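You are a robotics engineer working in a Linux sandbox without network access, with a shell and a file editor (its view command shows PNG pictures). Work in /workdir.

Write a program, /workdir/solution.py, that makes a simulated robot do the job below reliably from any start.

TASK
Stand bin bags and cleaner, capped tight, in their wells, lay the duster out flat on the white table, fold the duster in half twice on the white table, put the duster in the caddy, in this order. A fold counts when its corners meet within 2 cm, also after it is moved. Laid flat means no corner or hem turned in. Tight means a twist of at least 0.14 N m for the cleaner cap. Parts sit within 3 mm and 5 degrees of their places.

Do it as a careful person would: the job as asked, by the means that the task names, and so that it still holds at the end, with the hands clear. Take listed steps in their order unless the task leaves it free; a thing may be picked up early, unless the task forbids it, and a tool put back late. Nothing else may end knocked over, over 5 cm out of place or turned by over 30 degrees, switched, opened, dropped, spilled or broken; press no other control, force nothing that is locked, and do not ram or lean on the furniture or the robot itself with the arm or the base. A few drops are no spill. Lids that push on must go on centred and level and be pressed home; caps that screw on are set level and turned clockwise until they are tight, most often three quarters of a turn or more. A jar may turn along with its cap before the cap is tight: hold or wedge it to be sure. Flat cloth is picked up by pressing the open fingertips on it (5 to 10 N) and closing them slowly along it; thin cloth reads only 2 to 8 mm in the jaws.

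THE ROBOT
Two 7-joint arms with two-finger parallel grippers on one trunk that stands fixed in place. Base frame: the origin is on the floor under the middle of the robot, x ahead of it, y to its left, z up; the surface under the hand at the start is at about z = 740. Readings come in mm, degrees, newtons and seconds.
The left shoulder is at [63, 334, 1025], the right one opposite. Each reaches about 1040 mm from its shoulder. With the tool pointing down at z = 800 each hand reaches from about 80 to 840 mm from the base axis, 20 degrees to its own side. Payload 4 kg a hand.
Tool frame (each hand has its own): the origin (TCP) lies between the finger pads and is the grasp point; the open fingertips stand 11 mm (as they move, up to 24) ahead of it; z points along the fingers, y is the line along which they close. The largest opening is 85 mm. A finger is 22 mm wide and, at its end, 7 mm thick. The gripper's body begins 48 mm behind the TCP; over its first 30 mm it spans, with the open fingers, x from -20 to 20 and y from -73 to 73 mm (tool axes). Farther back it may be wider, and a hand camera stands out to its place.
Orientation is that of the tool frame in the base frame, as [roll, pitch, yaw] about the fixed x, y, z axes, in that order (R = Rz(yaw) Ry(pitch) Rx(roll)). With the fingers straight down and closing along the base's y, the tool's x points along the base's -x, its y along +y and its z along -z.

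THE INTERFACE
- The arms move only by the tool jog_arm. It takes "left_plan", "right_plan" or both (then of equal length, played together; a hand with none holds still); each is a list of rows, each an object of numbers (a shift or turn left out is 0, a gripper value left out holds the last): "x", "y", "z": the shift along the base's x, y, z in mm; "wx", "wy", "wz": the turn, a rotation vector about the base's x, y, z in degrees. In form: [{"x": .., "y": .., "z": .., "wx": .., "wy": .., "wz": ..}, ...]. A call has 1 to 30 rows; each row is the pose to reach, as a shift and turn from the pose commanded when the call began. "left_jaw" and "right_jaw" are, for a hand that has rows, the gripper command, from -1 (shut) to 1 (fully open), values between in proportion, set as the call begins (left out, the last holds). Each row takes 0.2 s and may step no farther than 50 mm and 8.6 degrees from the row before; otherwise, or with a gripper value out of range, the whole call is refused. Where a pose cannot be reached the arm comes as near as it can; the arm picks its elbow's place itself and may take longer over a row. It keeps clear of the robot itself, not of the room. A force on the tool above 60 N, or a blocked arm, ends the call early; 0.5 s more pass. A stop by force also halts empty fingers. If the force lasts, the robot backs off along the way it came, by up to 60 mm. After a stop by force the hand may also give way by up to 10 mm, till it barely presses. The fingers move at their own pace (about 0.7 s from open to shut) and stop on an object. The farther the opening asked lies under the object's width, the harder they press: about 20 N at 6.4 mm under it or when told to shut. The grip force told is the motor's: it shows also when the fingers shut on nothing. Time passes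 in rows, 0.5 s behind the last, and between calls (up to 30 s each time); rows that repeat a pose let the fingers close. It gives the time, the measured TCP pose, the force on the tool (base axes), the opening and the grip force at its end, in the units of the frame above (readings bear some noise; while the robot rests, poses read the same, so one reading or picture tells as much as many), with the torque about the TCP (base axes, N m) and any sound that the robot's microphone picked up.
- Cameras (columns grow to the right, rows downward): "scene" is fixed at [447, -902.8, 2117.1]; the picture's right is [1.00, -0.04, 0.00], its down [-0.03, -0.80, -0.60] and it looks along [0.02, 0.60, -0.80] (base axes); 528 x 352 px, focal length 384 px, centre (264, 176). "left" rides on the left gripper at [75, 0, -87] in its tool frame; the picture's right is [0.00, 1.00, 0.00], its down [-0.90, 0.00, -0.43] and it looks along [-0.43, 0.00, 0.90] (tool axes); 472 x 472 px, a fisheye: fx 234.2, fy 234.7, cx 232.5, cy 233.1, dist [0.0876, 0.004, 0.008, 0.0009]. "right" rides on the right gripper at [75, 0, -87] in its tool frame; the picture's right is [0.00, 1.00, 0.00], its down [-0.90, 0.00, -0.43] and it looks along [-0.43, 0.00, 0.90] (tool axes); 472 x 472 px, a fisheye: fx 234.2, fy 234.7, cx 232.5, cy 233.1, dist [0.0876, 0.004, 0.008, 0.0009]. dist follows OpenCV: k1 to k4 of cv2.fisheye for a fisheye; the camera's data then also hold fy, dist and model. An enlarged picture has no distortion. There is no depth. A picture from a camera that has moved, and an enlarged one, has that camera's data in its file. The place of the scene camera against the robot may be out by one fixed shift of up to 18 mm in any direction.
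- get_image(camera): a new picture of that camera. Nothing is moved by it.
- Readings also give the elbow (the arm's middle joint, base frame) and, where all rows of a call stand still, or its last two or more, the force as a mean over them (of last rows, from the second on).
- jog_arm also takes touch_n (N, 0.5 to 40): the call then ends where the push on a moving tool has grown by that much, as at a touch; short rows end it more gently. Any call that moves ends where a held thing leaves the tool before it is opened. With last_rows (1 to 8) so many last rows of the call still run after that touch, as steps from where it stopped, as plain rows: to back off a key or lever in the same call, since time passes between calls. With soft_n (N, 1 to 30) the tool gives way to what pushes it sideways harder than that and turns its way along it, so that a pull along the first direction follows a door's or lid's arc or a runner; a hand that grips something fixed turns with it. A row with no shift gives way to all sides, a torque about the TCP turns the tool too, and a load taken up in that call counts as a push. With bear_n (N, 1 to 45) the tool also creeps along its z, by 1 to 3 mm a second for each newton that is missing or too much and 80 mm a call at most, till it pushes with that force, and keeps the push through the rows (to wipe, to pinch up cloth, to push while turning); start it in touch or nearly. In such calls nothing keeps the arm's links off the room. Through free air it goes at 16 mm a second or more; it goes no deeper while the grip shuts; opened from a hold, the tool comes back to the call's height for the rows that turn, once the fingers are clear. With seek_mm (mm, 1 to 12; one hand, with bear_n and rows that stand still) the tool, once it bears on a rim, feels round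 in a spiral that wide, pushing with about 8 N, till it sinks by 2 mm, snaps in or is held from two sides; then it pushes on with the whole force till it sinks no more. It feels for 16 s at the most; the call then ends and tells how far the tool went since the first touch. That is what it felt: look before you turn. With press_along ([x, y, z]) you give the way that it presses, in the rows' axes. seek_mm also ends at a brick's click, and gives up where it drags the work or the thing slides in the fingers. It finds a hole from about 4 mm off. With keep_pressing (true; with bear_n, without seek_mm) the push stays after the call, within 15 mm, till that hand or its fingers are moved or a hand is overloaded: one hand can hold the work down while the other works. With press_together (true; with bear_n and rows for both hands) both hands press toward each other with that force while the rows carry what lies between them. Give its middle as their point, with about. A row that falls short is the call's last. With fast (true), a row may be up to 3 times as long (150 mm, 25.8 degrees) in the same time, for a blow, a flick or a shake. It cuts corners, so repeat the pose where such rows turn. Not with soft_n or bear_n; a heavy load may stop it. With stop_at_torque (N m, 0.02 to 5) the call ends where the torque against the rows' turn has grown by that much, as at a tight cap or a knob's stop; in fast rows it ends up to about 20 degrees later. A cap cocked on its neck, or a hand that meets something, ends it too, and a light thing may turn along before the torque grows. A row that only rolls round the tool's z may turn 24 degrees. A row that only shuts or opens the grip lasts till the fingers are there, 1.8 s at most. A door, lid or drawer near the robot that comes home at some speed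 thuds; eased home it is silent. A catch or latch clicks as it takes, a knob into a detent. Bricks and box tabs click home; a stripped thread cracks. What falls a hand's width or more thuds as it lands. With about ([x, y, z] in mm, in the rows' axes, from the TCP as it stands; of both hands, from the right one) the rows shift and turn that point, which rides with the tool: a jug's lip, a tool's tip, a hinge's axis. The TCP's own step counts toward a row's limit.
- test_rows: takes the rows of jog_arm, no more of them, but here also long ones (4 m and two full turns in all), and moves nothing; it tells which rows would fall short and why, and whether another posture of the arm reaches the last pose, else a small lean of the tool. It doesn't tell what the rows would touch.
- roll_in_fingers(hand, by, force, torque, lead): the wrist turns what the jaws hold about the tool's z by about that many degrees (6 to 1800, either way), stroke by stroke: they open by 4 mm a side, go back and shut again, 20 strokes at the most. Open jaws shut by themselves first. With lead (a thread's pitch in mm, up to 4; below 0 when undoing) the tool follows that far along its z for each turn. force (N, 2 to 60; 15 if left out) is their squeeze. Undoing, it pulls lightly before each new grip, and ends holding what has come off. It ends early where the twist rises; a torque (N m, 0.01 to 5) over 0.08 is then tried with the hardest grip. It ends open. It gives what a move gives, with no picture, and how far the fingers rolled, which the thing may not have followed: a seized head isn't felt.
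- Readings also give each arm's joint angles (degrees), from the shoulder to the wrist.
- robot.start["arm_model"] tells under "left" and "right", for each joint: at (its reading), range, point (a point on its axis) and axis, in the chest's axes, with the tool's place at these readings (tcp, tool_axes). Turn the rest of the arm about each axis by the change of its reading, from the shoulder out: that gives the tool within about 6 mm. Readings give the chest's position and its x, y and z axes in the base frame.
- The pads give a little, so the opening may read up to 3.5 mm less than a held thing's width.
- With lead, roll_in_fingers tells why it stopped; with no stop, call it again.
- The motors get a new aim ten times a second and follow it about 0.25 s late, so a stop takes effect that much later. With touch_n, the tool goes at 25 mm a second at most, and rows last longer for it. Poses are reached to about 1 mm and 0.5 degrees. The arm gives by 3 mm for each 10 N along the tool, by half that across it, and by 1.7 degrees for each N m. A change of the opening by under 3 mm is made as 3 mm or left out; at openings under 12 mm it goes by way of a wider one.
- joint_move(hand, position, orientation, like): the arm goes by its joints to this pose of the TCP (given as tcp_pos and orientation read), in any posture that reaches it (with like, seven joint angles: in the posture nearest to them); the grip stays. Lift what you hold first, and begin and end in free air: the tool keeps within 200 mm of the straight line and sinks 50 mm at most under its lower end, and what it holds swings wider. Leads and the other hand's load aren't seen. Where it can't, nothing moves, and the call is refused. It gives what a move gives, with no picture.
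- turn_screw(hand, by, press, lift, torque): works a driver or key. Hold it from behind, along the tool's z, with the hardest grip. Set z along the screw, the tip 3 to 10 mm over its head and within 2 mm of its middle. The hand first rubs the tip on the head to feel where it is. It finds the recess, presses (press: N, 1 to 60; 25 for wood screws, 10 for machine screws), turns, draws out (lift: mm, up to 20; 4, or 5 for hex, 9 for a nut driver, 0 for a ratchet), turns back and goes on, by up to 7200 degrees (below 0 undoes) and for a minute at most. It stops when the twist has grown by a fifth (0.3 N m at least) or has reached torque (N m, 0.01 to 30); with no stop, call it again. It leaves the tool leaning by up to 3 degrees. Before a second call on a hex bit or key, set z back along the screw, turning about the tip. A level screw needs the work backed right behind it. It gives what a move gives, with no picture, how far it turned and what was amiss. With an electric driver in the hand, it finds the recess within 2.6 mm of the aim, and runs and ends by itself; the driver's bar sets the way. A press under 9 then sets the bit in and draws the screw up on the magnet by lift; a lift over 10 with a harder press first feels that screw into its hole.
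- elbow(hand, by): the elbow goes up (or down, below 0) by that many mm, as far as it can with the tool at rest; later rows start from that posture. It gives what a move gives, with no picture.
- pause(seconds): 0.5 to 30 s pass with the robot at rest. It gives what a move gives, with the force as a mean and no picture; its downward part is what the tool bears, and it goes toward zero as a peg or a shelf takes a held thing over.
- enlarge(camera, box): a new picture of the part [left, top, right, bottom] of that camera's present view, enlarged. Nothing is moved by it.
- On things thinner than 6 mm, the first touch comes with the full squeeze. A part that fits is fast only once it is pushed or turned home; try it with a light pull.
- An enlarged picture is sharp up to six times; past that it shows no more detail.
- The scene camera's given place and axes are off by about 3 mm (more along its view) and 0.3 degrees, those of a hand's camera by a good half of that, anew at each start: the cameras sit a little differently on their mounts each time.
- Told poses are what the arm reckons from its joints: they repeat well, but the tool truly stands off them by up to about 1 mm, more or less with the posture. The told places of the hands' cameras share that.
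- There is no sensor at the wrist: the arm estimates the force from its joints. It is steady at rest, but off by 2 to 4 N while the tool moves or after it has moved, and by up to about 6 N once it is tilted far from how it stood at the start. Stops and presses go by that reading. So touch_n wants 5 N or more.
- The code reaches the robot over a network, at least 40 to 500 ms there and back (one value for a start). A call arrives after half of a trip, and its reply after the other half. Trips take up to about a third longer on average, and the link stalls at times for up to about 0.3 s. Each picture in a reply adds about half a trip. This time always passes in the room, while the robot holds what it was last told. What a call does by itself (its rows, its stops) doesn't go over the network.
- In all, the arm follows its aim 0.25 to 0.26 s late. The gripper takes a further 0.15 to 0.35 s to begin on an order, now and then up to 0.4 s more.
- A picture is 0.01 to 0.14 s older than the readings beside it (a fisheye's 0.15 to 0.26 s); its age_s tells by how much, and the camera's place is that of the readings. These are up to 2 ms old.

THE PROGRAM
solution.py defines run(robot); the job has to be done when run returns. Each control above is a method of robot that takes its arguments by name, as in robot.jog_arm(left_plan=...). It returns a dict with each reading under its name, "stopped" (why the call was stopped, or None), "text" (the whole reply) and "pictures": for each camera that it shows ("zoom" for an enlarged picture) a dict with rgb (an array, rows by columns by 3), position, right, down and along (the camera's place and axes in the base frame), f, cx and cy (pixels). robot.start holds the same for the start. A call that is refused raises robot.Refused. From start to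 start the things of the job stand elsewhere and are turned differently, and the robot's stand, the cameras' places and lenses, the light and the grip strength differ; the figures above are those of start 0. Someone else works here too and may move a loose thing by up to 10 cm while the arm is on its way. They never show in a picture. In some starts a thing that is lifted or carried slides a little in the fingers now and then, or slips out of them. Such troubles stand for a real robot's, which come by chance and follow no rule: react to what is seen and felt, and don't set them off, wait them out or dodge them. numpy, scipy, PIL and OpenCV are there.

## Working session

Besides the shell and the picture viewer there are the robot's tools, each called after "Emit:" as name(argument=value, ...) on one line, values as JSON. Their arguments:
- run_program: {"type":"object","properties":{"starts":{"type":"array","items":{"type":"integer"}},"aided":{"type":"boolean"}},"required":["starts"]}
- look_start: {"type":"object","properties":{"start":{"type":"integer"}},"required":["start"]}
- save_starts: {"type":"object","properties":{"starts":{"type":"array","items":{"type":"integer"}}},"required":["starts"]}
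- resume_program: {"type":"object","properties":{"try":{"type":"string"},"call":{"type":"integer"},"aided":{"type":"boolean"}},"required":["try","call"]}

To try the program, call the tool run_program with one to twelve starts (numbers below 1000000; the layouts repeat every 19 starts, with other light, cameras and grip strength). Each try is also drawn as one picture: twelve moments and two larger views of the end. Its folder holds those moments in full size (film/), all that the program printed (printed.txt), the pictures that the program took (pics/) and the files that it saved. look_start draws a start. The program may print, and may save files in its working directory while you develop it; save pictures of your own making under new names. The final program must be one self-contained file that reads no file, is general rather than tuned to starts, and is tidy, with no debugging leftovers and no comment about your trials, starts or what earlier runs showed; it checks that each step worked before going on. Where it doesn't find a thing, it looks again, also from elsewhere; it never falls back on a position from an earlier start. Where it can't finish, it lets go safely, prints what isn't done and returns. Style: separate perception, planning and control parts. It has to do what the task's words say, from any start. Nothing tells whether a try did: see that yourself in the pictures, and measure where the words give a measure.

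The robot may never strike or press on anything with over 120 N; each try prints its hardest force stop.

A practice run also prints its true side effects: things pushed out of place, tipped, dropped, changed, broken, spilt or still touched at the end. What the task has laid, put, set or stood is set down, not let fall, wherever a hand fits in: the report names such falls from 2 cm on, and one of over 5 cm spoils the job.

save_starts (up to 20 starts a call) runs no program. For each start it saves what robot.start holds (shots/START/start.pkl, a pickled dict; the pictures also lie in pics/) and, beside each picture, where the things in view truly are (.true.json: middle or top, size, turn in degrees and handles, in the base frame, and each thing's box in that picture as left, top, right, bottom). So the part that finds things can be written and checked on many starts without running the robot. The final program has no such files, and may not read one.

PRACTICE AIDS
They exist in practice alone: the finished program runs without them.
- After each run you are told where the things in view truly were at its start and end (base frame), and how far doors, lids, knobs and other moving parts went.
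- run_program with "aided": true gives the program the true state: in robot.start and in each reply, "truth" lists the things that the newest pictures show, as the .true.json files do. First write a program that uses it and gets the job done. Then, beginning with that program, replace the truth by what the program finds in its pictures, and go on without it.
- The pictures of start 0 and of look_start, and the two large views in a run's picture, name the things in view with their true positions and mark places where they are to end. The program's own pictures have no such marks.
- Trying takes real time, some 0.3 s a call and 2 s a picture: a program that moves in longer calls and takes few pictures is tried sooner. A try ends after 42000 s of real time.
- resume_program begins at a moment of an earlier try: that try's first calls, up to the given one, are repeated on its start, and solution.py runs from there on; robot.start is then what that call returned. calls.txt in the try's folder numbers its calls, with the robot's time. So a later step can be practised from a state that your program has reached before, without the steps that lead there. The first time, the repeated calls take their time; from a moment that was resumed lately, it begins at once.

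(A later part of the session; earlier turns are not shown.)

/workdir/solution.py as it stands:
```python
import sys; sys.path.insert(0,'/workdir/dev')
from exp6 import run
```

```bash
cd /workdir && for s in 1808 1820 1827; do echo "== $s"; grep -n "seek\|Trouble\|drop\|DROP" runs/114_start$s/log.txt | cut -c1-260 | head -30; done; cat dev/job.py | head -150
```

```text
== 1808
31:[48 t=93 r=59] DROP roll at [ 226. -419.  888.]
33:[51 t=95 r=61] Trouble: the bin bag roll is not between the fingers.
81:[105 t=224 r=152] Trouble: the fingers did not close on the fallen bin bag roll.
176:    c220 t=483.0 jog_arm bear_n=10 seek_mm=6 |r n=2 p=[402.7,-34.0,906.7] f=[1.8,2.0,6.8] tz=-0.02 o=33.6 g=26.5 j=[23,30,-26,98,15,55,31] !! the right tool went since the first touch: [2.2, -4.2, -1.5] # [[269,266,758],[385,249,749],[390,304,790],[366,487
== 1820
77:    c100 t=180.1 jog_arm bear_n=10 seek_mm=6 |r n=2 p=[660.9,-34.6,902.9] f=[-2.9,-6.0,10.4] tz=0.02 o=33.5 g=25.5 j=[21,59,-20,38,18,84,52] !! the right tool went since the first touch: [-0.6, 7.0, 0.3] # [[525,452,751],[625,305,745],[634,338,803],[678,548
79:[101 t=181 r=130] Trouble: the cleaner cap has slid in the fingers.
216:[239 t=422 r=341] DROP capped cleaner at [ 582. -103.  955.] gap 17.0
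218:[242 t=423 r=342] Trouble: the capped cleaner is not between the fingers.
== 1827
28:[44 t=85 r=52] DROP bin bag roll at [ 321. -141.  858.] gap 40.0
30:[47 t=87 r=53] Trouble: the bin bag roll is not between the fingers.
135:    c167 t=345.0 jog_arm bear_n=10 seek_mm=6 |r n=2 p=[405.5,-33.1,905.6] f=[0.8,3.2,6.0] tz=-0.1 o=33.6 g=21.8 j=[32,29,-12,97,7,55,39] !! the right tool went since the first touch: [4.6, -3.8, -3.0] # [[269,266,758],[385,249,749],[390,304,790],[366,487,7
138:[169 t=348 r=252] Trouble: the cap did not go down over the neck.
rig=Rig(spy)
ids=[0,1,2,3]
def set_ids():
    global ids
    o=order(truth()); ids=[o[1],o[2],o[3],o[0]]
def layers():
    C=truth()[ids]; return ' '.join(f'({c[0]-C[0,0]:.0f},{c[1]-C[0,1]:.0f},z{c[2]-740:.0f})' for c in C)+f' spread {spread(C)} top {spy.thing("duster")["top_z"]-740:.0f} c1 {C[0,:2].round()}'
def pairs():
    C=truth()[ids]; f=lambda a,b:f'({a[0]-b[0]:.0f},{a[1]-b[1]:.0f},z{a[2]-740:.0f})'
    return 'left '+f(C[2],C[3])+' right '+f(C[1],C[0])+f' c4 {C[3,:2].round()} c1 {C[0,:2].round()}'
def looked(a,v):
    save('look',v); return f'area {v.area/DUSTER_SIDE**2:.2f} runs {[round(run_length(r)) for r in v.hem_runs()]} corners {len(v.corners)}'
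trace(ClothHands,'look',looked)
trace(ClothHands,'pinch',lambda a,r:{h:(p.pin.round().tolist(),round(heading(p.inward)),round(p.yaw),p.stack.layers,rig.opening(h)) for h,p in a[0].items()})
trace(ClothHands,'carry'); trace(ClothHands,'release')
trace(Folding,'_spread',lambda a,r:f'span {a[0].span:.0f} side {a[0].side} turn {a[0].turn:.0f}'); trace(Folding,'_trail')
trace(ClothHands,'clamp',lambda a,r:(rig.opening('left') if r else 0,pairs() if a[1]<74 else layers()))
trace(Folding,'inspect',lambda a,r:fmt(r)+' || '+(pairs() if a[0]==2 else layers()))
trace(Folding,'smooth',lambda a,r:shear())
def snap(name,cam='scene',box=None):
    p=spy.enlarge(camera=cam,box=box)['pictures']['zoom'] if box else spy.get_image(camera=cam)['pictures'][cam]
    spy.show(name,np.ascontiguousarray(p['rgb'][...,::-1]))
def scene_zoom(name,point,half=45):
    c=Camera(spy.get_image(camera='scene')['pictures']['scene']); u,v=c.project(point)
    snap(name,'scene',[int(u-half),int(v-half),int(u+half),int(v+half)])
def variant(options):
    import fcntl
    with open('/workdir/tmp/counter','r+') as f:
        fcntl.flock(f,fcntl.LOCK_EX); n=int(f.read() or 0); f.seek(0); f.write(str(n+1)); f.truncate()
    o=options[n%len(options)]; spy.say('VARIANT',o); return o
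def rigid():
    for h in HANDS: rig.unwind(h,REST[h])
    sc.locate_table(); sc.locate_caddy(); sc.calibrate_camera(); sc.survey([ROLL,BOTTLE,CAP])
    st=Stowing(rig,sc); st.persist(st.stand_in_well,ROLL,SMALL_WELL); st.persist(st.cap_cleaner); st.persist(st.stand_in_well,CAPPED,LARGE_WELL)
    spy.say('RIGID',sc.table,sc.caddy,rig.camera_error)
def fmt(f): return f'FL {f.corner(1,1).round()} FR {f.corner(1,-1).round()} skew {f.skew:.1f} size {f.size.round()} area {f.view.area/DUSTER_SIDE**2:.3f}'
sc=Scene(rig)
def start1(centre):
    global fo,hands,ids
    sc.table=Table(vec(250,-662),vec(830,538)); sc.caddy=Caddy(vec(521,-371),vec(0,1),1.)
    fo=Folding(rig,sc); hands=fo.hands; hands.centre=vec(*centre); rig.stay(['left'],1); ids=[1,2,3,0]
def true_flat():
    C=truth()[:,:2]; m=C.mean(0); return np.array([min(C,key=lambda c:abs(wrap(heading(c-m)-a))) for a in (-135,-45,45,135)])
def profile(name,target,half=95):
    hands.rest('left'); t=at_height(target,TABLE_Z+18)
    eye=t+vec(-150,0,105); pose=Pose(eye,90,vec(0,25)); pose=replace(pose,point=eye-pose.axes@CAMERA_ON_TOOL)
    pose=Pose(eye,180,vec(-5,20)); pose=replace(pose,point=eye-pose.axes@CAMERA_ON_TOOL)
    pose=Pose(eye+vec(0,0,25),360,vec(0,10)); pose=replace(pose,point=pose.point-pose.axes@CAMERA_ON_TOOL)
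    rig.travel('right',pose,900,opening=85,hold=2); c=rig.close_up('right',t,(60,half))
    v,u=np.mgrid[-55:30:0.25,-half:half:0.25]; P=t+u[...,None]*vec(0,-1,0)+v[...,None]*vec(0,0,-1); px=c.project(P).astype(np.float32)
    im=cv2.remap(np.clip(c.rgb*1.8,0,255).astype(np.uint8)[...,::-1],px[...,0],px[...,1],cv2.INTER_CUBIC); spy.show(name,im); hands.rest('right')
def shear():
    c=true_flat(); d=unit(c[2]+c[3]-c[0]-c[1]); return f'pred a {(c[3]-c[2])@d:.0f} b {(c[0]-c[1])@d:.0f} diag {norm(c[2]-c[0]):.0f} {norm(c[3]-c[1]):.0f} sides {[round(norm(c[i]-c[i-1])) for i in range(4)]} top {spy.thing("duster")["top_z"]-740:.0f}'
def flat_done(a,r):
    set_ids(); return 'FLAT '+shear()
trace(Folding,'lay_flat',flat_done)
def full(tries=1):
    global fo,hands
    rigid(); fo=Folding(rig,sc); hands=fo.hands; fo.fold_and_stow(tries); spy.say('END',layers())
def resume(run,centre):
    """take table, caddy and corner ids from an earlier log"""
    global fo,hands,ids
    log=open(f'/workdir/runs/{run}/log.txt').read()
    n=[float(a) for a in re.findall(r'-?\d+\.\d*(?:e-?\d+)?',re.search(r'RIGID(.*)',log).group(1))]
    sc.table=Table(vec(*n[:2]),vec(*n[2:4])); sc.caddy=Caddy(vec(*n[4:6]),vec(*n[6:8]),1.); rig.camera_error['right']=vec(*n[-3:])
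    sc.standing={ROLL:at_height(sc.caddy.place(*WELL_PLACES[SMALL_WELL]),864),CAPPED:at_height(sc.caddy.place(*WELL_PLACES[LARGE_WELL]),891)}
    if 'FLAT' in log:
        o=order(np.array(json.loads(re.findall(r'# (\[\[.*?\]\])',log[:log.rindex('FLAT')])[-1]),float)); ids=[o[1],o[2],o[3],o[0]]
    fo=Folding(rig,sc); hands=fo.hands; hands.centre=vec(*centre) if centre is not None else sc.caddy.tray; rig.stay(['left'],1)
def can(hand,pose):
    r=spy._r.test_rows(**{hand+'_plan':[rig._row(rig.pose(hand),pose)]}); return r['text'].replace('\n',' ')[:150]
trace(Folding,'_fetch')
def whole(n=None):
    lay=Folding.lay_flat; count=[0]
    def limited(self):
        count[0]+=1
        if n and count[0]>n: raise Lost('enough')
        return lay(self)
    Folding.lay_flat=limited
    S.Rig=lambda r:rig; S.Scene=lambda r:sc; f=Folding.fold_and_stow
    def g(self): spy.say('RIGID',sc.table,sc.caddy,rig.camera_error); f(self)
    Folding.fold_and_stow=g
    S.run(spy); spy.say('END',layers())
trace(Folding,'match_cameras',lambda a,r:rig.camera_error)
def rigid_only():
    rims=S.find_rims; low=[]
    def spied(c,thing,near,reach):
        r=rims(c,thing,near,reach)
        if r[1]<0.85: spy.say('RIMS',thing.name,near.round(),(r[0]-near).round(1),round(r[1],2))
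        return r
    S.find_rims=spied
    def only(self):
        spy.say('RIGID',sc.table,sc.caddy,rig.camera_error); self.hands.centre=flat_middle(sc.table,sc.caddy)+vec(60,280); self.hands.look()
    Folding.fold_and_stow=only; S.Rig=lambda r:rig; S.Scene=lambda r:sc; S.run(spy)
trace(Scene,'measure_left_edge',lambda a,r:sc.table)
def cycles(n):
    """n times all the way into the tray, whatever the gaps"""
    def check(gap,limit,when):
        if when=='in the caddy': raise Trouble(f"the duster's corners lie about {gap:.0f} mm apart {when}")
        spy.say(f"The duster's corners meet within about {gap:.0f} mm {when}.")
    Folding.check_gap=staticmethod(check); whole(n)
def drops(which,lo=0.1,hi=1.0,tilt=(0,16),seed=0,skip=0):
    """rigid part with one thing let fall somewhere on its first carry"""
    rng=np.random.default_rng(spy.no+seed); target=which[spy.no%len(which)]; left=[1+skip]
    go=Scene.go
    def t(self,pose,opening=None):
        if left[0]>1 and sc.load and sc.load.thing is target: left[0]-=1
        elif left[0] and sc.load and sc.load.thing is target:
            left[0]-=1; now=rig.pose('right'); way=carrying_way(now,pose,sc.load,sc.obstacles(),sc.table,sc.caddy); s=rng.uniform(lo,hi); way=way[:max(1,round(s*len(way)))]; mid=way[-1]
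            d=direction(heading(pose.point-now.point)+rng.uniform(-70,70)); a=rng.uniform(*tilt)
            rig.move({'right':way+[replace(mid,lean=mid.lean-d*a)]},step=30)
            rig.stay(['right'],2,opening=85); rig.move({'right':rig.pose('right').shifted(z=30)}); rig.stay(['right'],3,opening=0)
            spy.say('DROP',target.name,round(s,2),'tilt',round(a),'at',mid.point.round(),'gap',sc.caddy.gap(mid.point).round())
            scene_zoom('drop',at_height(mid.point,760),40)
            return self.check_load()
        return go(self,pose,opening)
    Scene.go=t
    rims=S.find_rims
    def spied(c,thing,near,reach):
        r=rims(c,thing,near,reach)
        if r[1]<0.8: spy.say('RIMS',thing.name,near.round(),(r[0]-near).round(1),round(r[1],2))
        return r
    S.find_rims=spied
    trace(Scene,'sees_lying',lambda a,r:(a[0].name,a[1].round(),r,sc.lying.get(a[0])))
    def only(self): spy.say('RIGID',sc.table,sc.caddy,rig.camera_error)
    Folding.fold_and_stow=only; S.Rig=lambda r:rig; S.Scene=lambda r:sc; S.run(spy)
def d3():
    C=truth()[ids]; return f' 3D {max(norm(a-b) for a in C for b in C):.0f} dz {np.ptp(C[:,2]):.0f}'
def pat(hands,place,floor,force,opening,yaw,name):
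    over=lambda z:tips_pose('right',at_height(place,z),yaw,opening=opening)
    hands.rest('left')
    rig.insist({'right':[rig.pose('right').at(max(rig.point('right')[2],880)),over(860),over(floor+55)]},opening=opening)
    rig.move({'right':over(floor+19)},step=8); rig.bear(['right'],force)
    rig.insist({'right':[rig.pose('right').shifted(z=r) for r in (25,120)]},step=[8,40],hold=2)
    spy.get_image(camera='right'); spy.say('PAT',name,layers()+d3())
def pats(n):
    insp=Folding.inspect
    def g(self,layers_,floor_z=TABLE_Z,corner=(0,0)):
        f=insp(self,layers_,floor_z,corner)
        if corner==(0,0): return f
        spy.say('PAT','--before tray' if floor_z>TABLE_Z else '--before table',layers()+d3())
        far,left=corner; c=f.corner(far,left); a=-f.ahead*far; b=-f.left*left
        P={'corner8':(c+20*a+22*b,8,0,270),'corner25':(c+20*a+22*b,25,0,270),'inner':(c+45*a+45*b,10,0,270),'middle':(c+75*a+75*b,15,70,270),
           'hemA':(c+80*a+22*b,10,0,270),'hemB':(c+20*a+80*b,10,0,270),'thick':(c+115*a+115*b,15,0,270),'foldA':(c+130*a+25*b,15,0,270),'foldB':(c+22*a+120*b,15,0,270)}
        seq=[['corner8','corner25','middle'],['inner','hemA','hemB','corner8'],['middle','thick','corner8'],['foldA','foldB','corner8']][spy.no%4]
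        for k in seq: pat(self.hands,P[k][0],floor_z,*P[k][1:],k)
        return insp(self,layers_,floor_z,corner)
    Folding.inspect=g; cycles(n)
def stereo(n):
    insp=Folding.inspect
```

```bash
cd /workdir && sed -n 150,180p runs/114_start1808/log.txt | cut -c1-230; echo; sed -n 55,80p runs/114_start1820/log.txt | cut -c1-230; cat tmp/slips.py | head -40; ls runs/114_start1808
```

```text
    c194 t=416.4 jog_arm right_jaw=0.41 |r n=7 p=[272.5,-233.3,915.5] f=[-1.4,0.9,-1.3] tz=0.0 o=60.0 g=0.1 j=[16,2,-9,133,0,46,6] # [[269,266,758],[385,249,749],[390,304,790],[366,487,743]] open=0.32 top=801
    c195 t=422.2 jog_arm touch_n=12 |r n=4 p=[271.6,-233.3,795.5] f=[0.8,1.4,-0.6] tz=0.14 o=60.0 g=0.1 j=[20,26,-6,138,6,23,-2] # [[269,266,758],[385,249,749],[390,304,790],[366,487,743]] open=0.32 top=801
    c196 t=423.2 jog_arm  |r n=1 p=[271.6,-233.3,795.7] f=[0.9,1.4,-0.4] tz=0.14 o=60.0 g=0.0 j=[20,26,-6,138,7,23,-2] # [[269,266,758],[385,249,749],[390,304,790],[366,487,743]] open=0.32 top=801
    c197 t=424.4 jog_arm  |r n=1 p=[271.2,-233.3,796.7] f=[0.7,0.6,-1.6] tz=-0.01 o=60.0 g=0.1 j=[19,26,-7,138,6,24,-1] # [[269,266,758],[385,249,749],[390,304,790],[366,487,743]] open=0.32 top=801
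    c198 t=425.5 jog_arm  |r n=1 p=[271.4,-232.5,794.8] f=[0.5,0.2,-1.0] tz=-0.01 o=60.0 g=0.1 j=[20,26,-6,138,7,23,-2] # [[269,266,758],[385,249,749],[390,304,790],[366,487,743]] open=0.32 top=801
    c199 t=427.5 jog_arm touch_n=10 |r n=1 p=[271.8,-233.1,767.0] f=[-0.5,0.2,-1.7] tz=0.16 o=60.0 g=0.0 j=[21,32,-4,138,8,19,-2] # [[269,266,758],[385,249,749],[390,304,790],[366,487,743]] open=0.32 top=801
    c200 t=429.5 jog_arm right_jaw=-1.0 |r n=3 p=[271.9,-233.2,767.2] f=[-0.3,0.2,-1.3] tz=0.09 o=33.6 g=26.7 j=[21,32,-4,138,8,19,-2] # [[269,266,758],[385,249,749],[390,304,790],[366,487,743]] open=0.32 top=801
    c201 t=433.8 jog_arm  |r n=17 p=[393.7,-104.8,968.0] f=[-1.2,1.3,-0.4] tz=-0.1 o=33.6 g=27.4 j=[13,20,-28,100,10,62,41] # [[269,266,758],[385,249,749],[390,304,790],[366,487,743]] open=0.32 top=801
[202 t=434 r=299] RIMS cleaner bottle [400. -30. 880.] [0.4 0.1 0. ] 0.68
    c203 t=441.2 jog_arm left_jaw=1.0 |l n=30 p=[400.6,233.0,959.8] f=[1.2,1.4,0.3] tz=-0.08 o=85.2 g=0.2 j=[-50,32,-36,117,-38,60,131] # [[269,266,758],[385,249,749],[390,304,790],[366,487,743]] open=0.32 top=801
    c204 t=443.4 jog_arm left_jaw=1.0 |l n=7 p=[400.5,45.7,798.8] f=[-0.6,-1.1,0.1] tz=0.04 o=85.2 g=0.0 j=[-42,89,-54,120,-50,18,163] # [[269,266,758],[385,249,749],[390,304,790],[366,487,743]] open=0.32 top=801
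    c205 t=445.1 jog_arm  |r n=4 p=[394.1,-104.3,967.6] f=[0.6,1.8,-1.3] tz=-0.01 o=33.6 g=26.7 j=[14,20,-27,100,11,63,40] # [[269,266,758],[385,249,749],[390,304,790],[366,487,743]] open=0.32 top=801
[206 t=445 r=310] RIMS cleaner bottle [401. -30. 880.] [ 0.  -0.2  0. ] 0.67
    c207 t=446.7 jog_arm  |l n=1 p=[400.2,40.7,798.5] f=[0.3,-0.7,-1.6] tz=-0.05 o=85.2 g=0.0 j=[-41,90,-55,120,-50,15,161] # [[269,266,758],[385,249,749],[390,304,790],[366,487,743]] open=0.32 top=801
    c208 t=447.7 jog_arm  |l n=1 p=[401.7,41.1,798.3] f=[-0.2,-0.5,-1.9] tz=-0.06 o=85.2 g=0.1 j=[-42,90,-56,120,-47,15,159] # [[269,266,758],[385,249,749],[390,304,790],[366,487,743]] open=0.32 top=801
    c209 t=448.7 jog_arm  |l n=1 p=[400.2,40.6,798.4] f=[0.6,-0.1,-2.0] tz=-0.14 o=85.2 g=0.2 j=[-42,91,-56,120,-47,14,160] # [[269,266,758],[385,249,749],[390,304,790],[366,487,743]] open=0.32 top=801
    c210 t=452.4 jog_arm touch_n=10 |l n=2 p=[400.0,-27.0,779.0] f=[-0.4,-0.2,-1.4] tz=0.08 o=85.2 g=0.0 j=[-35,102,-64,118,-28,2,142] # [[269,266,758],[385,249,749],[390,304,790],[366,487,743]] open=0.32 top=801
    c211 t=454.9 jog_arm left_jaw=-1.0 |l n=3 p=[400.3,-26.5,779.3] f=[-0.1,0.1,-1.2] tz=0.07 o=47.6 g=26.7 j=[-35,102,-64,118,-28,2,142] # [[269,266,758],[385,249,749],[390,304,790],[366,487,743]] open=0.32 top=801
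    c212 t=456.5 jog_arm  |r n=4 p=[394.0,-104.4,967.6] f=[0.2,1.2,-0.7] tz=0.04 o=33.6 g=26.2 j=[13,20,-28,100,10,62,41] # [[269,266,758],[385,249,749],[390,304,790],[366,487,743]] open=0.32 top=801
[213 t=456 r=320] RIMS cleaner bottle [401. -30. 880.] [-0.7 -0.4  0. ] 0.67
    c214 t=459.2 jog_arm  |r n=6 p=[400.2,-29.9,920.2] f=[1.1,-0.9,0.0] tz=0.09 o=33.6 g=26.6 j=[24,29,-26,96,15,58,30] # [[269,266,758],[385,249,749],[390,304,790],[366,487,743]] open=0.32 top=801
    c215 t=460.2 jog_arm  |r n=1 p=[400.2,-30.0,920.5] f=[1.1,-1.0,0.1] tz=0.08 o=33.6 g=27.1 j=[24,29,-26,96,15,58,30] # [[269,266,758],[385,249,749],[390,304,790],[366,487,743]] open=0.32 top=801
    c216 t=461.2 jog_arm  |r n=1 p=[400.0,-30.8,919.4] f=[1.2,-0.5,0.0] tz=-0.01 o=33.6 g=26.6 j=[24,30,-26,95,14,59,31] # [[269,266,758],[385,249,749],[390,304,790],[366,487,743]] open=0.32 top=801
    c217 t=462.3 jog_arm  |r n=1 p=[400.4,-29.9,920.4] f=[0.9,-0.8,-0.3] tz=0.01 o=33.6 g=27.2 j=[24,29,-26,96,15,58,30] # [[269,266,758],[385,249,749],[390,304,790],[366,487,743]] open=0.32 top=801
    c218 t=464.6 jog_arm touch_n=7 |r n=8 p=[399.8,-30.4,908.4] f=[0.5,1.0,-0.9] tz=-0.02 o=33.6 g=27.1 j=[24,30,-26,97,15,56,30] !! stopped in row 7 (right hand): the force on the tool changed by as much as was asked; the command
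    c219 t=466.0 jog_arm bear_n=6 |r n=3 p=[400.3,-29.9,908.0] f=[-0.5,-0.8,6.0] tz=-0.01 o=33.6 g=27.1 j=[24,30,-25,97,15,56,30] # [[269,266,758],[385,249,749],[390,304,790],[366,487,743]] open=0.32 top=801
    c220 t=483.0 jog_arm bear_n=10 seek_mm=6 |r n=2 p=[402.7,-34.0,906.7] f=[1.8,2.0,6.8] tz=-0.02 o=33.6 g=26.5 j=[23,30,-26,98,15,55,31] !! the right tool went since the first touch: [2.2, -4.2, -1.5] # [[269,266,758],[385,249,7
    c221 t=484.6 jog_arm touch_n=7 |r n=3 p=[400.7,-35.1,898.9] f=[-1.0,0.4,0.1] tz=0.06 o=33.6 g=27.5 j=[23,31,-26,98,15,54,31] !! stopped in row 3 (right hand): the force on the tool changed by as much as was asked; the commande
    c222 t=486.0 jog_arm bear_n=6 |r n=3 p=[400.7,-35.1,898.8] f=[-1.4,0.6,7.2] tz=0.05 o=33.6 g=27.1 j=[23,31,-26,98,15,54,31] # [[269,266,758],[385,249,749],[390,304,790],[366,487,743]] open=0.32 top=801
    c223 t=488.1 jog_arm right_jaw=0.18 |r n=2 p=[400.7,-35.1,898.8] f=[-0.2,-0.1,-1.3] tz=0.02 o=50.4 g=0.0 j=[23,31,-26,98,15,54,31] # [[269,266,758],[385,249,749],[390,304,790],[366,487,743]] open=0.32 top=801
    c224 t=489.9 jog_arm right_jaw=0.18 |r n=5 p=[400.6,-31.4,890.2] f=[-0.7,-1.0,-1.0] tz=0.0 o=50.4 g=0.0 j=[18,34,-35,98,22,56,60] # [[269,266,758],[385,249,749],[390,304,790],[366,487,743]] open=0.32 top=801

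    c78 t=127.9 jog_arm  |r n=1 p=[520.2,-23.9,795.7] f=[-1.6,-1.9,0.9] tz=0.0 o=60.5 g=0.1 j=[28,48,-10,82,9,51,-10] # [[525,452,751],[625,305,745],[634,338,803],[678,548,743]] open=0.32 top=803
    c79 t=128.7 jog_arm  |r n=1 p=[519.0,-24.0,795.4] f=[-0.6,-1.5,1.3] tz=0.05 o=60.5 g=0.0 j=[28,48,-9,83,9,50,-11] # [[525,452,751],[625,305,745],[634,338,803],[678,548,743]] open=0.32 top=803
    c80 t=129.5 jog_arm  |r n=1 p=[520.5,-23.7,796.5] f=[-0.3,-1.5,1.5] tz=-0.05 o=60.5 g=0.1 j=[28,48,-10,82,9,50,-10] # [[525,452,751],[625,305,745],[634,338,803],[678,548,743]] open=0.32 top=803
    c81 t=131.3 jog_arm touch_n=10 |r n=1 p=[519.4,-24.3,765.8] f=[-0.5,-2.2,-0.1] tz=-0.29 o=60.5 g=0.1 j=[28,51,-9,83,10,47,-11] # [[525,452,751],[625,305,745],[634,338,803],[678,548,743]] open=0.32 top=803
    c82 t=133.0 jog_arm right_jaw=-1.0 |r n=3 p=[519.3,-24.4,765.7] f=[-0.6,-2.2,0.1] tz=-0.27 o=33.5 g=26.2 j=[28,51,-9,83,10,47,-11] # [[525,452,751],[625,305,745],[634,338,803],[678,548,743]] open=0.32 top=803
    c83 t=136.8 jog_arm  |r n=16 p=[652.8,-115.4,968.5] f=[-0.2,-1.9,1.1] tz=0.07 o=33.5 g=26.0 j=[12,51,-23,45,18,86,57] # [[525,452,751],[625,305,745],[634,338,803],[678,548,743]] open=0.32 top=803
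[84 t=137 r=87] RIMS cleaner bottle [659. -41. 880.] [ 1.8 -0.3  0. ] 0.7
    c85 t=143.6 jog_arm left_jaw=1.0 |l n=30 p=[660.4,220.9,960.1] f=[-2.4,1.4,2.1] tz=0.51 o=85.3 g=0.0 j=[-30,59,-42,63,-18,72,100] # [[525,452,751],[625,305,745],[634,338,803],[678,548,743]] open=0.32 top=803
    c86 t=146.3 jog_arm left_jaw=1.0 |l n=7 p=[660.1,35.0,799.2] f=[-3.6,2.3,0.9] tz=0.64 o=85.3 g=0.1 j=[-22,88,-53,66,-26,50,120] # [[525,452,751],[625,305,745],[634,338,803],[678,548,743]] open=0.32 top=803
    c87 t=147.7 jog_arm  |r n=4 p=[655.0,-115.8,968.1] f=[-0.7,-1.7,0.6] tz=-0.03 o=33.5 g=25.7 j=[12,51,-23,45,18,87,57] # [[525,452,751],[625,305,745],[634,338,803],[678,548,743]] open=0.32 top=803
[88 t=148 r=95] RIMS cleaner bottle [661. -41. 880.] [-0.  -0.4  0. ] 0.74
    c89 t=148.6 jog_arm  |l n=1 p=[660.8,29.4,797.9] f=[-3.2,3.3,2.6] tz=0.51 o=85.3 g=0.1 j=[-22,88,-53,65,-26,51,120] # [[525,452,751],[625,305,745],[634,338,803],[678,548,743]] open=0.32 top=803
    c90 t=152.0 jog_arm touch_n=10 |l n=2 p=[661.8,-38.8,779.9] f=[-1.9,3.0,2.8] tz=0.54 o=85.3 g=0.0 j=[-15,92,-54,62,-27,46,120] # [[525,452,751],[625,305,745],[634,338,803],[678,548,743]] open=0.32 top=803
    c91 t=154.0 jog_arm left_jaw=-1.0 |l n=3 p=[661.1,-38.4,780.3] f=[-2.0,3.0,2.3] tz=0.38 o=47.5 g=23.4 j=[-15,92,-55,62,-27,46,121] # [[525,452,751],[625,305,745],[634,338,803],[678,548,743]] open=0.32 top=803
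    c92 t=155.3 jog_arm  |r n=4 p=[654.0,-116.0,967.8] f=[-1.2,-1.7,1.5] tz=-0.09 o=33.5 g=26.0 j=[12,51,-23,44,18,88,57] # [[525,452,751],[625,305,745],[634,338,803],[678,548,743]] open=0.32 top=803
[93 t=155 r=101] RIMS cleaner bottle [661. -41. 880.] [ 0.6 -0.3  0. ] 0.71
    c94 t=157.4 jog_arm  |r n=6 p=[661.1,-41.9,919.6] f=[-1.7,-1.1,0.5] tz=-0.12 o=33.5 g=26.0 j=[20,58,-21,37,18,86,52] # [[525,452,751],[625,305,745],[634,338,803],[678,548,743]] open=0.32 top=803
    c95 t=158.2 jog_arm  |r n=1 p=[662.0,-41.9,920.2] f=[-1.6,-1.2,1.0] tz=0.04 o=33.5 g=25.7 j=[20,59,-21,37,18,87,53] # [[525,452,751],[625,305,745],[634,338,803],[678,548,743]] open=0.32 top=803
    c96 t=158.9 jog_arm  |r n=1 p=[661.6,-41.0,919.9] f=[-1.8,-1.8,0.2] tz=-0.13 o=33.5 g=26.3 j=[20,59,-22,36,18,88,53] # [[525,452,751],[625,305,745],[634,338,803],[678,548,743]] open=0.32 top=803
    c97 t=159.7 jog_arm  |r n=1 p=[661.7,-41.8,920.7] f=[-1.3,-2.6,-0.5] tz=-0.08 o=33.5 g=26.4 j=[20,59,-21,37,18,87,53] # [[525,452,751],[625,305,745],[634,338,803],[678,548,743]] open=0.32 top=803
    c98 t=162.2 jog_arm touch_n=7 |r n=8 p=[661.5,-41.8,902.9] f=[-0.6,-0.5,0.0] tz=0.05 o=33.5 g=26.1 j=[19,59,-21,39,18,84,52] !! stopped in row 8 (right hand): the force on the tool changed by as much as was asked; the commande
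    c99 t=163.4 jog_arm bear_n=6 |r n=3 p=[661.4,-41.4,902.9] f=[-1.5,-0.9,5.2] tz=0.05 o=33.5 g=25.7 j=[20,59,-21,39,18,84,52] # [[525,452,751],[625,305,745],[634,338,803],[678,548,743]] open=0.32 top=803
    c100 t=180.1 jog_arm bear_n=10 seek_mm=6 |r n=2 p=[660.9,-34.6,902.9] f=[-2.9,-6.0,10.4] tz=0.02 o=33.5 g=25.5 j=[21,59,-20,38,18,84,52] !! the right tool went since the first touch: [-0.6, 7.0, 0.3] # [[525,452,751],[625,305,
    c101 t=181.1 jog_arm touch_n=7 |r n=2 p=[661.0,-34.0,902.9] f=[-4.3,-5.8,15.8] tz=-0.01 o=33.5 g=25.8 j=[21,59,-20,38,18,84,52] # [[525,452,751],[625,305,745],[634,338,803],[678,548,743]] open=0.32 top=803
[101 t=181 r=130] Trouble: the cleaner cap has slid in the fingers.
    c102 t=181.8 jog_arm  |r n=1 p=[660.5,-34.4,903.0] f=[0.7,-2.6,-2.8] tz=-0.02 o=33.5 g=25.7 j=[20,59,-20,39,18,84,52] # [[525,452,751],[625,305,745],[634,338,803],[678,548,743]] open=0.32 top=803
import re,glob
n=0
for f in sorted(glob.glob('runs/0[7-9]*/log.txt')+glob.glob('runs/10*/log.txt')):
    L=open(f).read().split('\n')
    if any('DROP' in l for l in L): continue
    if not any('RIGID' in l or 'Done: find' in l for l in L): continue
    n+=1
    for i,l in enumerate(L):
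        m=re.search(r'Trouble: the (bin bag roll|cleaner.*?|capped.*?) (is not between|has slid)',l)
        if m:
            prev=[x for x in L[max(0,i-5):i] if x.startswith('    c')]
            c=[x for x in prev if 'left the tool' in x] or prev[-1:]
            p=re.search(r'n=(\d+) p=(\[.*?\])',c[0]); row=re.search(r'row (\d+)',c[0])
            nxt=next((x for x in L[i+1:] if 'Done' in x or 'Stopped' in x or 'RIGID' in x),'')
            print(f[5:18],m.group(1),m.group(2),p.group(2),'row',row and row.group(1),'/',p.group(1),l.split()[0],'->',nxt[:60])
print(n)
calls.txt
film
film.png
k317_look.pkl
log.txt
pics
printed.txt
solution.py
v050_drop.png
v317_look.png
```

```bash
cd /workdir && cat tmp/trials.py; cat dev/stub.sh; ls dev; grep -c "seek_mm" runs/113_*/log.txt runs/112_*/log.txt; grep -c "seek_mm" runs/109_*/calls.txt
```

```text
exec(open('/workdir/dev/job.py').read())
n=spy.no
if n<1000: rigid_only()
elif n<1811: beside(['cap','capup','roll','lane','tray','captray'])
else: topples([ROLL,BOTTLE,CAPPED])
cd /workdir; printf "import sys; sys.path.insert(0,'/workdir/dev')\nfrom exp6 import run\n" > solution.py
__pycache__
batch.sh
batch2.py
build.sh
calib.py
common.py
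devrig.py
dropsum.sh
ed.py
evo.py
exp1.py
exp2.py
exp3.py
exp4.py
exp5.py
exp6.py
feats.py
flips.py
flips2.py
gates.py
head.py
heights.py
job.py
last.sh
lastn.sh
lib.py
looks.py
mont.py
packs.py
par.py
pinches.py
policy.py
sheet.py
sides.py
stereo.py
stub.sh
trays.py
viz.py
runs/113_start1805/log.txt:0
runs/113_start1808/log.txt:0
runs/113_start1809/log.txt:0
runs/113_start1811/log.txt:0
runs/113_start1812/log.txt:0
runs/113_start1813/log.txt:0
runs/113_start1814/log.txt:0
runs/113_start1815/log.txt:0
runs/113_start1816/log.txt:0
runs/113_start1817/log.txt:0
runs/113_start1818/log.txt:0
runs/113_start1819/log.txt:0
runs/112_start1800/log.txt:1
runs/112_start1801/log.txt:0
runs/112_start1802/log.txt:0
runs/112_start1803/log.txt:1
runs/112_start1804/log.txt:0
runs/112_start1805/log.txt:0
runs/112_start1806/log.txt:0
runs/112_start1808/log.txt:0
runs/112_start1809/log.txt:0
runs/112_start1810/log.txt:0
runs/112_start309/log.txt:0
runs/112_start310/log.txt:0
runs/109_start300/calls.txt:0
runs/109_start301/calls.txt:0
runs/109_start302/calls.txt:0
runs/109_start303/calls.txt:0
runs/109_start304/calls.txt:0
runs/109_start305/calls.txt:0
runs/109_start306/calls.txt:0
runs/109_start307/calls.txt:0
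runs/109_start308/calls.txt:0
runs/109_start309/calls.txt:0
runs/109_start310/calls.txt:0
runs/109_start311/calls.txt:0
```

Emit:
save_starts(starts=[1808,1820,1827])

```text
shots/1808: start.pkl, pics/000_scene.true.json, pics/000_right.true.json, pics/000_left.true.json
shots/1820: start.pkl, pics/000_scene.true.json, pics/000_right.true.json, pics/000_left.true.json
shots/1827: start.pkl, pics/000_scene.true.json, pics/000_right.true.json, pics/000_left.true.json
```

```bash
cd /workdir && grep -n "RIGID\|RIMS cleaner cap" runs/114_start{1808,1820,1827}/log.txt | cut -c1-300; sed -n 105,140p runs/114_start1827/log.txt | cut -c1-170; sed -n 138,151p runs/114_start1808/log.txt | cut -c1-170;  sed -n 44,56p runs/114_start1820/log.txt | cut -c1-170
```

```text
runs/114_start1808/log.txt:257:[303 t=652 r=509] RIGID Table(low=array([ 196., -558.]), high=array([776., 642.])) Caddy(middle=array([ 468.99993896, -270.75003052]), to_tray=array([6.123234e-17, 1.000000e+00]), scale=0.9999998239370492) {'left': array([0., 0., 0.]), 'right': array([-2.36588782, -0.1
runs/114_start1820/log.txt:272:[306 t=550 r=434] RIGID Table(low=array([ 404., -558.]), high=array([984., 642.])) Caddy(middle=array([ 671.75, -270.75]), to_tray=array([6.123234e-17, 1.000000e+00]), scale=0.9971153846153846) {'left': array([0., 0., 0.]), 'right': array([-1.28443635, -0.26636986,  1.
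runs/114_start1827/log.txt:259:[294 t=596 r=472] RIGID Table(low=array([ 198., -560.]), high=array([778., 640.])) Caddy(middle=array([ 469.5, -270.5]), to_tray=array([6.123234e-17, 1.000000e+00]), scale=1.0028846153846154) {'left': array([0., 0., 0.]), 'right': array([0.61088476, 1.0945995 , 0.     
    c134 t=268.7 jog_arm bear_n=6 |r n=3 p=[400.6,-29.4,842.4] f=[-0.8,0.0,5.5] tz=0.03 o=48.6 g=21.2 j=[39,34,-3,101,2,45,-72] # [[269,266,758],[385,249,749],[390,304,79
    c135 t=270.9 jog_arm right_jaw=0.65 |r n=2 p=[400.6,-29.6,842.6] f=[0.9,1.3,0.0] tz=-0.02 o=70.7 g=0.1 j=[39,34,-3,101,2,45,-72] # [[269,266,758],[385,249,749],[390,3
    c136 t=272.5 jog_arm  |r n=4 p=[400.4,-30.3,957.1] f=[-0.1,2.2,-1.7] tz=-0.21 o=70.7 g=0.0 j=[39,25,-3,92,1,64,-72] # [[269,266,758],[385,249,749],[390,304,790],[366,
    c137 t=275.3 jog_arm right_jaw=1.0 |r n=10 p=[196.8,-233.4,915.1] f=[1.3,1.9,-1.3] tz=-0.07 o=84.8 g=0.0 j=[30,-8,-4,142,-1,46,-34] # [[269,266,758],[385,249,749],[39
    c139 t=277.3 jog_arm right_jaw=1.0 |r n=4 p=[173.3,-230.7,914.8] f=[-0.5,1.3,-0.2] tz=-0.02 o=84.8 g=0.0 j=[31,-11,-8,144,-2,47,-37] # [[269,266,758],[385,249,749],[3
    c142 t=280.5 jog_arm right_jaw=0.41 |r n=8 p=[248.5,-231.9,914.7] f=[0.7,1.2,0.9] tz=-0.1 o=60.2 g=0.1 j=[32,-2,5,136,0,45,2] # [[269,266,758],[385,249,749],[390,304,
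    c143 t=286.3 jog_arm touch_n=12 |r n=4 p=[248.1,-230.7,796.4] f=[-0.5,1.0,-0.2] tz=0.06 o=60.2 g=0.0 j=[32,26,6,138,-5,27,8] # [[269,266,758],[385,249,749],[390,304,7
    c144 t=287.3 jog_arm  |r n=1 p=[247.5,-230.9,796.3] f=[-0.5,1.4,-1.0] tz=-0.07 o=60.2 g=0.0 j=[32,26,6,138,-5,27,8] # [[269,266,758],[385,249,749],[390,304,790],[366,
    c145 t=288.3 jog_arm  |r n=1 p=[248.9,-231.7,795.1] f=[-0.4,1.0,-1.1] tz=-0.05 o=60.2 g=0.1 j=[32,26,6,138,-5,26,8] # [[269,266,758],[385,249,749],[390,304,790],[366,
    c146 t=289.2 jog_arm  |r n=1 p=[248.2,-230.4,796.6] f=[-0.1,0.5,-1.5] tz=-0.3 o=60.2 g=0.0 j=[32,26,6,138,-5,27,8] # [[269,266,758],[385,249,749],[390,304,790],[366,4
    c147 t=291.2 jog_arm touch_n=10 |r n=1 p=[247.8,-231.7,765.7] f=[0.6,0.3,0.3] tz=-0.09 o=60.2 g=0.0 j=[31,33,4,138,-6,21,9] # [[269,266,758],[385,249,749],[390,304,79
    c148 t=293.2 jog_arm right_jaw=-1.0 |r n=3 p=[247.6,-231.7,766.2] f=[0.4,-0.1,-0.1] tz=-0.28 o=33.6 g=21.8 j=[31,33,5,138,-6,22,9] # [[269,266,758],[385,249,749],[390
    c149 t=297.6 jog_arm  |r n=18 p=[394.6,-104.3,967.6] f=[0.9,0.7,-1.5] tz=-0.26 o=33.6 g=21.5 j=[24,18,-12,101,4,62,47] # [[269,266,758],[385,249,749],[390,304,790],[3
[150 t=298 r=197] RIMS cleaner bottle [401. -29. 880.] [-0.5  0.3  0. ] 0.68
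    c151 t=305.5 jog_arm left_jaw=1.0 |l n=30 p=[399.4,234.8,959.8] f=[-1.3,3.4,-1.3] tz=0.28 o=85.1 g=0.1 j=[-51,32,-37,117,-37,60,131] # [[269,266,758],[385,249,749],[3
    c152 t=307.7 jog_arm left_jaw=1.0 |l n=7 p=[399.9,47.5,799.0] f=[-2.1,3.1,-3.4] tz=0.6 o=85.1 g=0.2 j=[-42,89,-54,120,-49,18,161] # [[269,266,758],[385,249,749],[390,
    c153 t=309.2 jog_arm  |r n=4 p=[393.1,-103.6,968.1] f=[1.1,1.3,-0.8] tz=-0.18 o=33.6 g=21.9 j=[24,18,-13,100,4,62,47] # [[269,266,758],[385,249,749],[390,304,790],[36
[154 t=309 r=208] RIMS cleaner bottle [400. -29. 880.] [ 0.2 -0.   0. ] 0.69
    c155 t=310.6 jog_arm  |l n=1 p=[400.3,41.8,797.7] f=[-1.8,3.5,-3.5] tz=0.49 o=85.1 g=0.1 j=[-42,90,-55,121,-50,15,162] # [[269,266,758],[385,249,749],[390,304,790],[3
    c156 t=311.7 jog_arm  |l n=1 p=[400.3,41.6,798.0] f=[-2.2,4.3,-4.0] tz=0.64 o=85.1 g=0.0 j=[-42,91,-56,120,-45,15,157] # [[269,266,758],[385,249,749],[390,304,790],[3
    c157 t=315.3 jog_arm touch_n=10 |l n=2 p=[400.1,-26.5,779.7] f=[-1.8,3.8,-2.1] tz=0.6 o=85.1 g=0.0 j=[-35,102,-64,118,-37,2,151] # [[269,266,758],[385,249,749],[390,3
    c158 t=317.7 jog_arm left_jaw=-1.0 |l n=3 p=[400.1,-26.1,779.8] f=[-1.8,4.1,-2.0] tz=0.59 o=48.0 g=20.6 j=[-35,102,-64,118,-37,2,151] # [[269,266,758],[385,249,749],[
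    c159 t=319.2 jog_arm  |r n=4 p=[393.8,-103.4,968.3] f=[0.6,0.6,-0.4] tz=-0.16 o=33.6 g=21.7 j=[24,18,-13,100,4,62,46] # [[269,266,758],[385,249,749],[390,304,790],[36
[160 t=319 r=218] RIMS cleaner bottle [400. -29. 880.] [ 0.  -0.2  0. ] 0.65
    c161 t=321.5 jog_arm  |r n=6 p=[400.4,-29.6,919.6] f=[-0.1,0.5,0.7] tz=0.05 o=33.6 g=21.9 j=[34,28,-11,96,6,57,38] # [[269,266,758],[385,249,749],[390,304,790],[366,4
    c162 t=322.6 jog_arm  |r n=1 p=[400.4,-29.7,919.9] f=[-0.1,0.5,0.7] tz=0.03 o=33.6 g=21.9 j=[34,28,-11,96,6,57,38] # [[269,266,758],[385,249,749],[390,304,790],[366,4
    c163 t=323.5 jog_arm  |r n=1 p=[399.9,-28.7,919.8] f=[0.3,0.4,0.5] tz=-0.07 o=33.6 g=21.6 j=[34,28,-11,96,6,57,38] # [[269,266,758],[385,249,749],[390,304,790],[366,4
    c164 t=324.5 jog_arm  |r n=1 p=[400.5,-29.7,920.8] f=[-0.1,1.2,0.0] tz=-0.24 o=33.6 g=21.4 j=[34,27,-11,96,6,57,38] # [[269,266,758],[385,249,749],[390,304,790],[366,
    c165 t=326.6 jog_arm touch_n=7 |r n=8 p=[400.8,-29.6,908.7] f=[-1.1,2.2,0.6] tz=0.0 o=33.6 g=20.9 j=[34,28,-11,97,6,56,38] !! stopped in row 7 (right hand): the force
    c166 t=328.0 jog_arm bear_n=6 |r n=3 p=[401.0,-29.4,908.7] f=[-1.9,1.4,5.5] tz=0.0 o=33.6 g=21.0 j=[34,28,-11,97,6,56,38] # [[269,266,758],[385,249,749],[390,304,790]
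    c167 t=345.0 jog_arm bear_n=10 seek_mm=6 |r n=2 p=[405.5,-33.1,905.6] f=[0.8,3.2,6.0] tz=-0.1 o=33.6 g=21.8 j=[32,29,-12,97,7,55,39] !! the right tool went since the 
    c168 t=346.5 jog_arm touch_n=7 |r n=3 p=[405.3,-33.7,905.6] f=[0.9,1.0,0.0] tz=-0.41 o=33.6 g=21.9 j=[33,29,-12,97,8,55,39] !! stopped in row 3 (right hand): the forc
    c169 t=348.0 jog_arm bear_n=6 |r n=3 p=[405.1,-35.7,904.4] f=[0.5,-0.2,5.6] tz=-0.17 o=33.6 g=21.9 j=[32,29,-12,97,7,55,40] # [[269,266,758],[385,249,749],[390,304,79
[169 t=348 r=252] Trouble: the cap did not go down over the neck.
    c170 t=348.9 jog_arm  |r n=1 p=[405.1,-36.1,916.3] f=[1.4,1.4,-0.9] tz=-0.24 o=33.6 g=21.9 j=[32,28,-12,96,7,57,40] # [[269,266,758],[385,249,749],[390,304,790],[366,
    c171 t=350.7 jog_arm left_jaw=1.0 |l n=2 p=[400.0,-26.2,779.7] f=[-3.3,3.5,-2.2] tz=0.84 o=85.1 g=0.0 j=[-35,102,-64,118,-37,2,151] # [[269,266,758],[385,249,749],[39
    c179 t=391.1 jog_arm  |r n=1 p=[414.8,-380.8,896.5] f=[1.1,1.8,-1.5] tz=0.01 o=36.0 g=26.8 j=[1,18,12,116,-5,46,-76] # [[269,266,758],[385,249,749],[390,304,790],[366
    c180 t=392.1 jog_arm  |r n=1 p=[415.3,-382.3,897.3] f=[0.9,1.7,-0.9] tz=-0.06 o=36.0 g=26.7 j=[0,18,12,116,-5,46,-76] # [[269,266,758],[385,249,749],[390,304,790],[36
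    c181 t=393.1 jog_arm  |r n=1 p=[414.3,-380.7,897.1] f=[1.0,1.3,-1.4] tz=0.06 o=36.0 g=26.2 j=[1,18,12,116,-5,46,-76] # [[269,266,758],[385,249,749],[390,304,790],[366
    c182 t=397.8 jog_arm touch_n=7 |r n=19 p=[414.1,-381.4,842.7] f=[0.1,-0.5,-1.6] tz=0.04 o=36.0 g=26.4 j=[0,24,10,120,-8,36,-74] # [[269,266,758],[385,249,749],[390,30
    c183 t=399.2 jog_arm bear_n=6 |r n=3 p=[414.7,-381.2,841.7] f=[-1.0,-0.5,6.6] tz=-0.02 o=36.0 g=26.4 j=[0,25,10,120,-8,36,-74] # [[269,266,758],[385,249,749],[390,304
    c184 t=401.2 jog_arm right_jaw=0.36 |r n=2 p=[414.5,-381.2,841.8] f=[0.2,-0.6,-0.6] tz=-0.05 o=58.0 g=0.0 j=[0,25,10,120,-8,36,-74] # [[269,266,758],[385,249,749],[39
    c185 t=402.9 jog_arm  |r n=4 p=[414.3,-381.6,956.7] f=[0.5,0.0,-0.8] tz=-0.03 o=58.0 g=0.0 j=[2,13,13,110,-4,58,-77] # [[269,266,758],[385,249,749],[390,304,790],[366
    c186 t=406.7 jog_arm right_jaw=1.0 |r n=15 p=[339.8,-380.7,951.9] f=[0.8,0.9,-0.6] tz=0.02 o=84.8 g=0.0 j=[-7,4,4,122,0,54,11] # [[269,266,758],[385,249,749],[390,304
    c188 t=409.3 jog_arm right_jaw=1.0 |r n=6 p=[391.7,-269.8,987.8] f=[0.0,-0.4,-2.6] tz=0.06 o=84.8 g=0.0 j=[6,8,-5,109,1,63,-11] # [[269,266,758],[385,249,749],[390,30
[190 t=409 r=283] Done: stand the bin bags in their well.
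[190 t=409 r=283] place_bottle [400. -30. 880.]
    c191 t=413.0 jog_arm right_jaw=1.0 |r n=8 p=[196.6,-233.7,915.1] f=[0.2,0.2,-0.3] tz=0.02 o=84.8 g=0.0 j=[14,-8,-18,142,-3,46,-29] # [[269,266,758],[385,249,749],[390
    c194 t=416.4 jog_arm right_jaw=0.41 |r n=7 p=[272.5,-233.3,915.5] f=[-1.4,0.9,-1.3] tz=0.0 o=60.0 g=0.1 j=[16,2,-9,133,0,46,6] # [[269,266,758],[385,249,749],[390,304
    c195 t=422.2 jog_arm touch_n=12 |r n=4 p=[271.6,-233.3,795.5] f=[0.8,1.4,-0.6] tz=0.14 o=60.0 g=0.1 j=[20,26,-6,138,6,23,-2] # [[269,266,758],[385,249,749],[390,304,7
    c65 t=108.4 jog_arm  |r n=26 p=[660.0,-40.5,855.8] f=[-0.7,-2.0,-2.0] tz=-0.02 o=48.1 g=25.3 j=[25,59,-1,46,1,75,-41] # [[525,452,751],[625,305,745],[634,338,803],[67
    c66 t=109.4 jog_arm  |r n=1 p=[658.5,-40.0,855.3] f=[-2.1,-2.7,-1.3] tz=-0.08 o=48.1 g=25.2 j=[25,59,-1,45,0,76,-41] # [[525,452,751],[625,305,745],[634,338,803],[678
    c67 t=110.1 jog_arm  |r n=1 p=[659.3,-39.3,857.2] f=[-1.5,-2.1,-1.6] tz=-0.16 o=48.1 g=25.5 j=[26,59,-1,45,1,76,-41] # [[525,452,751],[625,305,745],[634,338,803],[678
    c68 t=110.9 jog_arm  |r n=1 p=[658.6,-40.9,855.4] f=[-0.6,-1.8,-1.1] tz=-0.17 o=48.1 g=25.5 j=[26,59,0,46,1,76,-41] # [[525,452,751],[625,305,745],[634,338,803],[678,
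    c69 t=112.5 jog_arm touch_n=7 |r n=5 p=[658.4,-40.9,842.5] f=[-0.6,-2.3,-0.6] tz=-0.01 o=48.1 g=25.3 j=[26,59,0,47,1,74,-41] # [[525,452,751],[625,305,745],[634,338,8
    c70 t=113.6 jog_arm bear_n=6 |r n=3 p=[659.2,-40.8,842.0] f=[-0.7,-3.0,4.5] tz=-0.05 o=48.1 g=25.3 j=[26,60,0,46,1,74,-41] # [[525,452,751],[625,305,745],[634,338,803
    c71 t=115.8 jog_arm right_jaw=0.65 |r n=2 p=[658.9,-40.9,842.1] f=[-0.9,-2.1,1.2] tz=-0.04 o=70.5 g=0.0 j=[26,60,0,46,1,74,-41] # [[525,452,751],[625,305,745],[634,33
    c72 t=117.2 jog_arm  |r n=4 p=[658.8,-40.6,956.6] f=[0.0,-1.0,-1.1] tz=-0.18 o=70.5 g=0.1 j=[26,56,0,32,0,92,-41] # [[525,452,751],[625,305,745],[634,338,803],[678,54
    c73 t=119.4 jog_arm right_jaw=1.0 |r n=8 p=[443.4,-24.0,915.7] f=[-1.4,-1.9,1.0] tz=0.03 o=85.3 g=0.1 j=[35,32,-5,89,3,60,-41] # [[525,452,751],[625,305,745],[634,338
    c76 t=121.7 jog_arm right_jaw=0.41 |r n=7 p=[520.5,-24.2,914.4] f=[0.5,-2.6,0.9] tz=-0.06 o=60.5 g=0.1 j=[28,40,-11,74,8,67,-9] # [[525,452,751],[625,305,745],[634,33
    c77 t=127.2 jog_arm touch_n=12 |r n=4 p=[519.2,-24.4,796.9] f=[-1.4,-1.8,1.3] tz=0.05 o=60.5 g=0.1 j=[28,48,-10,82,9,51,-10] # [[525,452,751],[625,305,745],[634,338,8
    c78 t=127.9 jog_arm  |r n=1 p=[520.2,-23.9,795.7] f=[-1.6,-1.9,0.9] tz=0.0 o=60.5 g=0.1 j=[28,48,-10,82,9,51,-10] # [[525,452,751],[625,305,745],[634,338,803],[678,54
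    c79 t=128.7 jog_arm  |r n=1 p=[519.0,-24.0,795.4] f=[-0.6,-1.5,1.3] tz=0.05 o=60.5 g=0.0 j=[28,48,-9,83,9,50,-11] # [[525,452,751],[625,305,745],[634,338,803],[678,54
```

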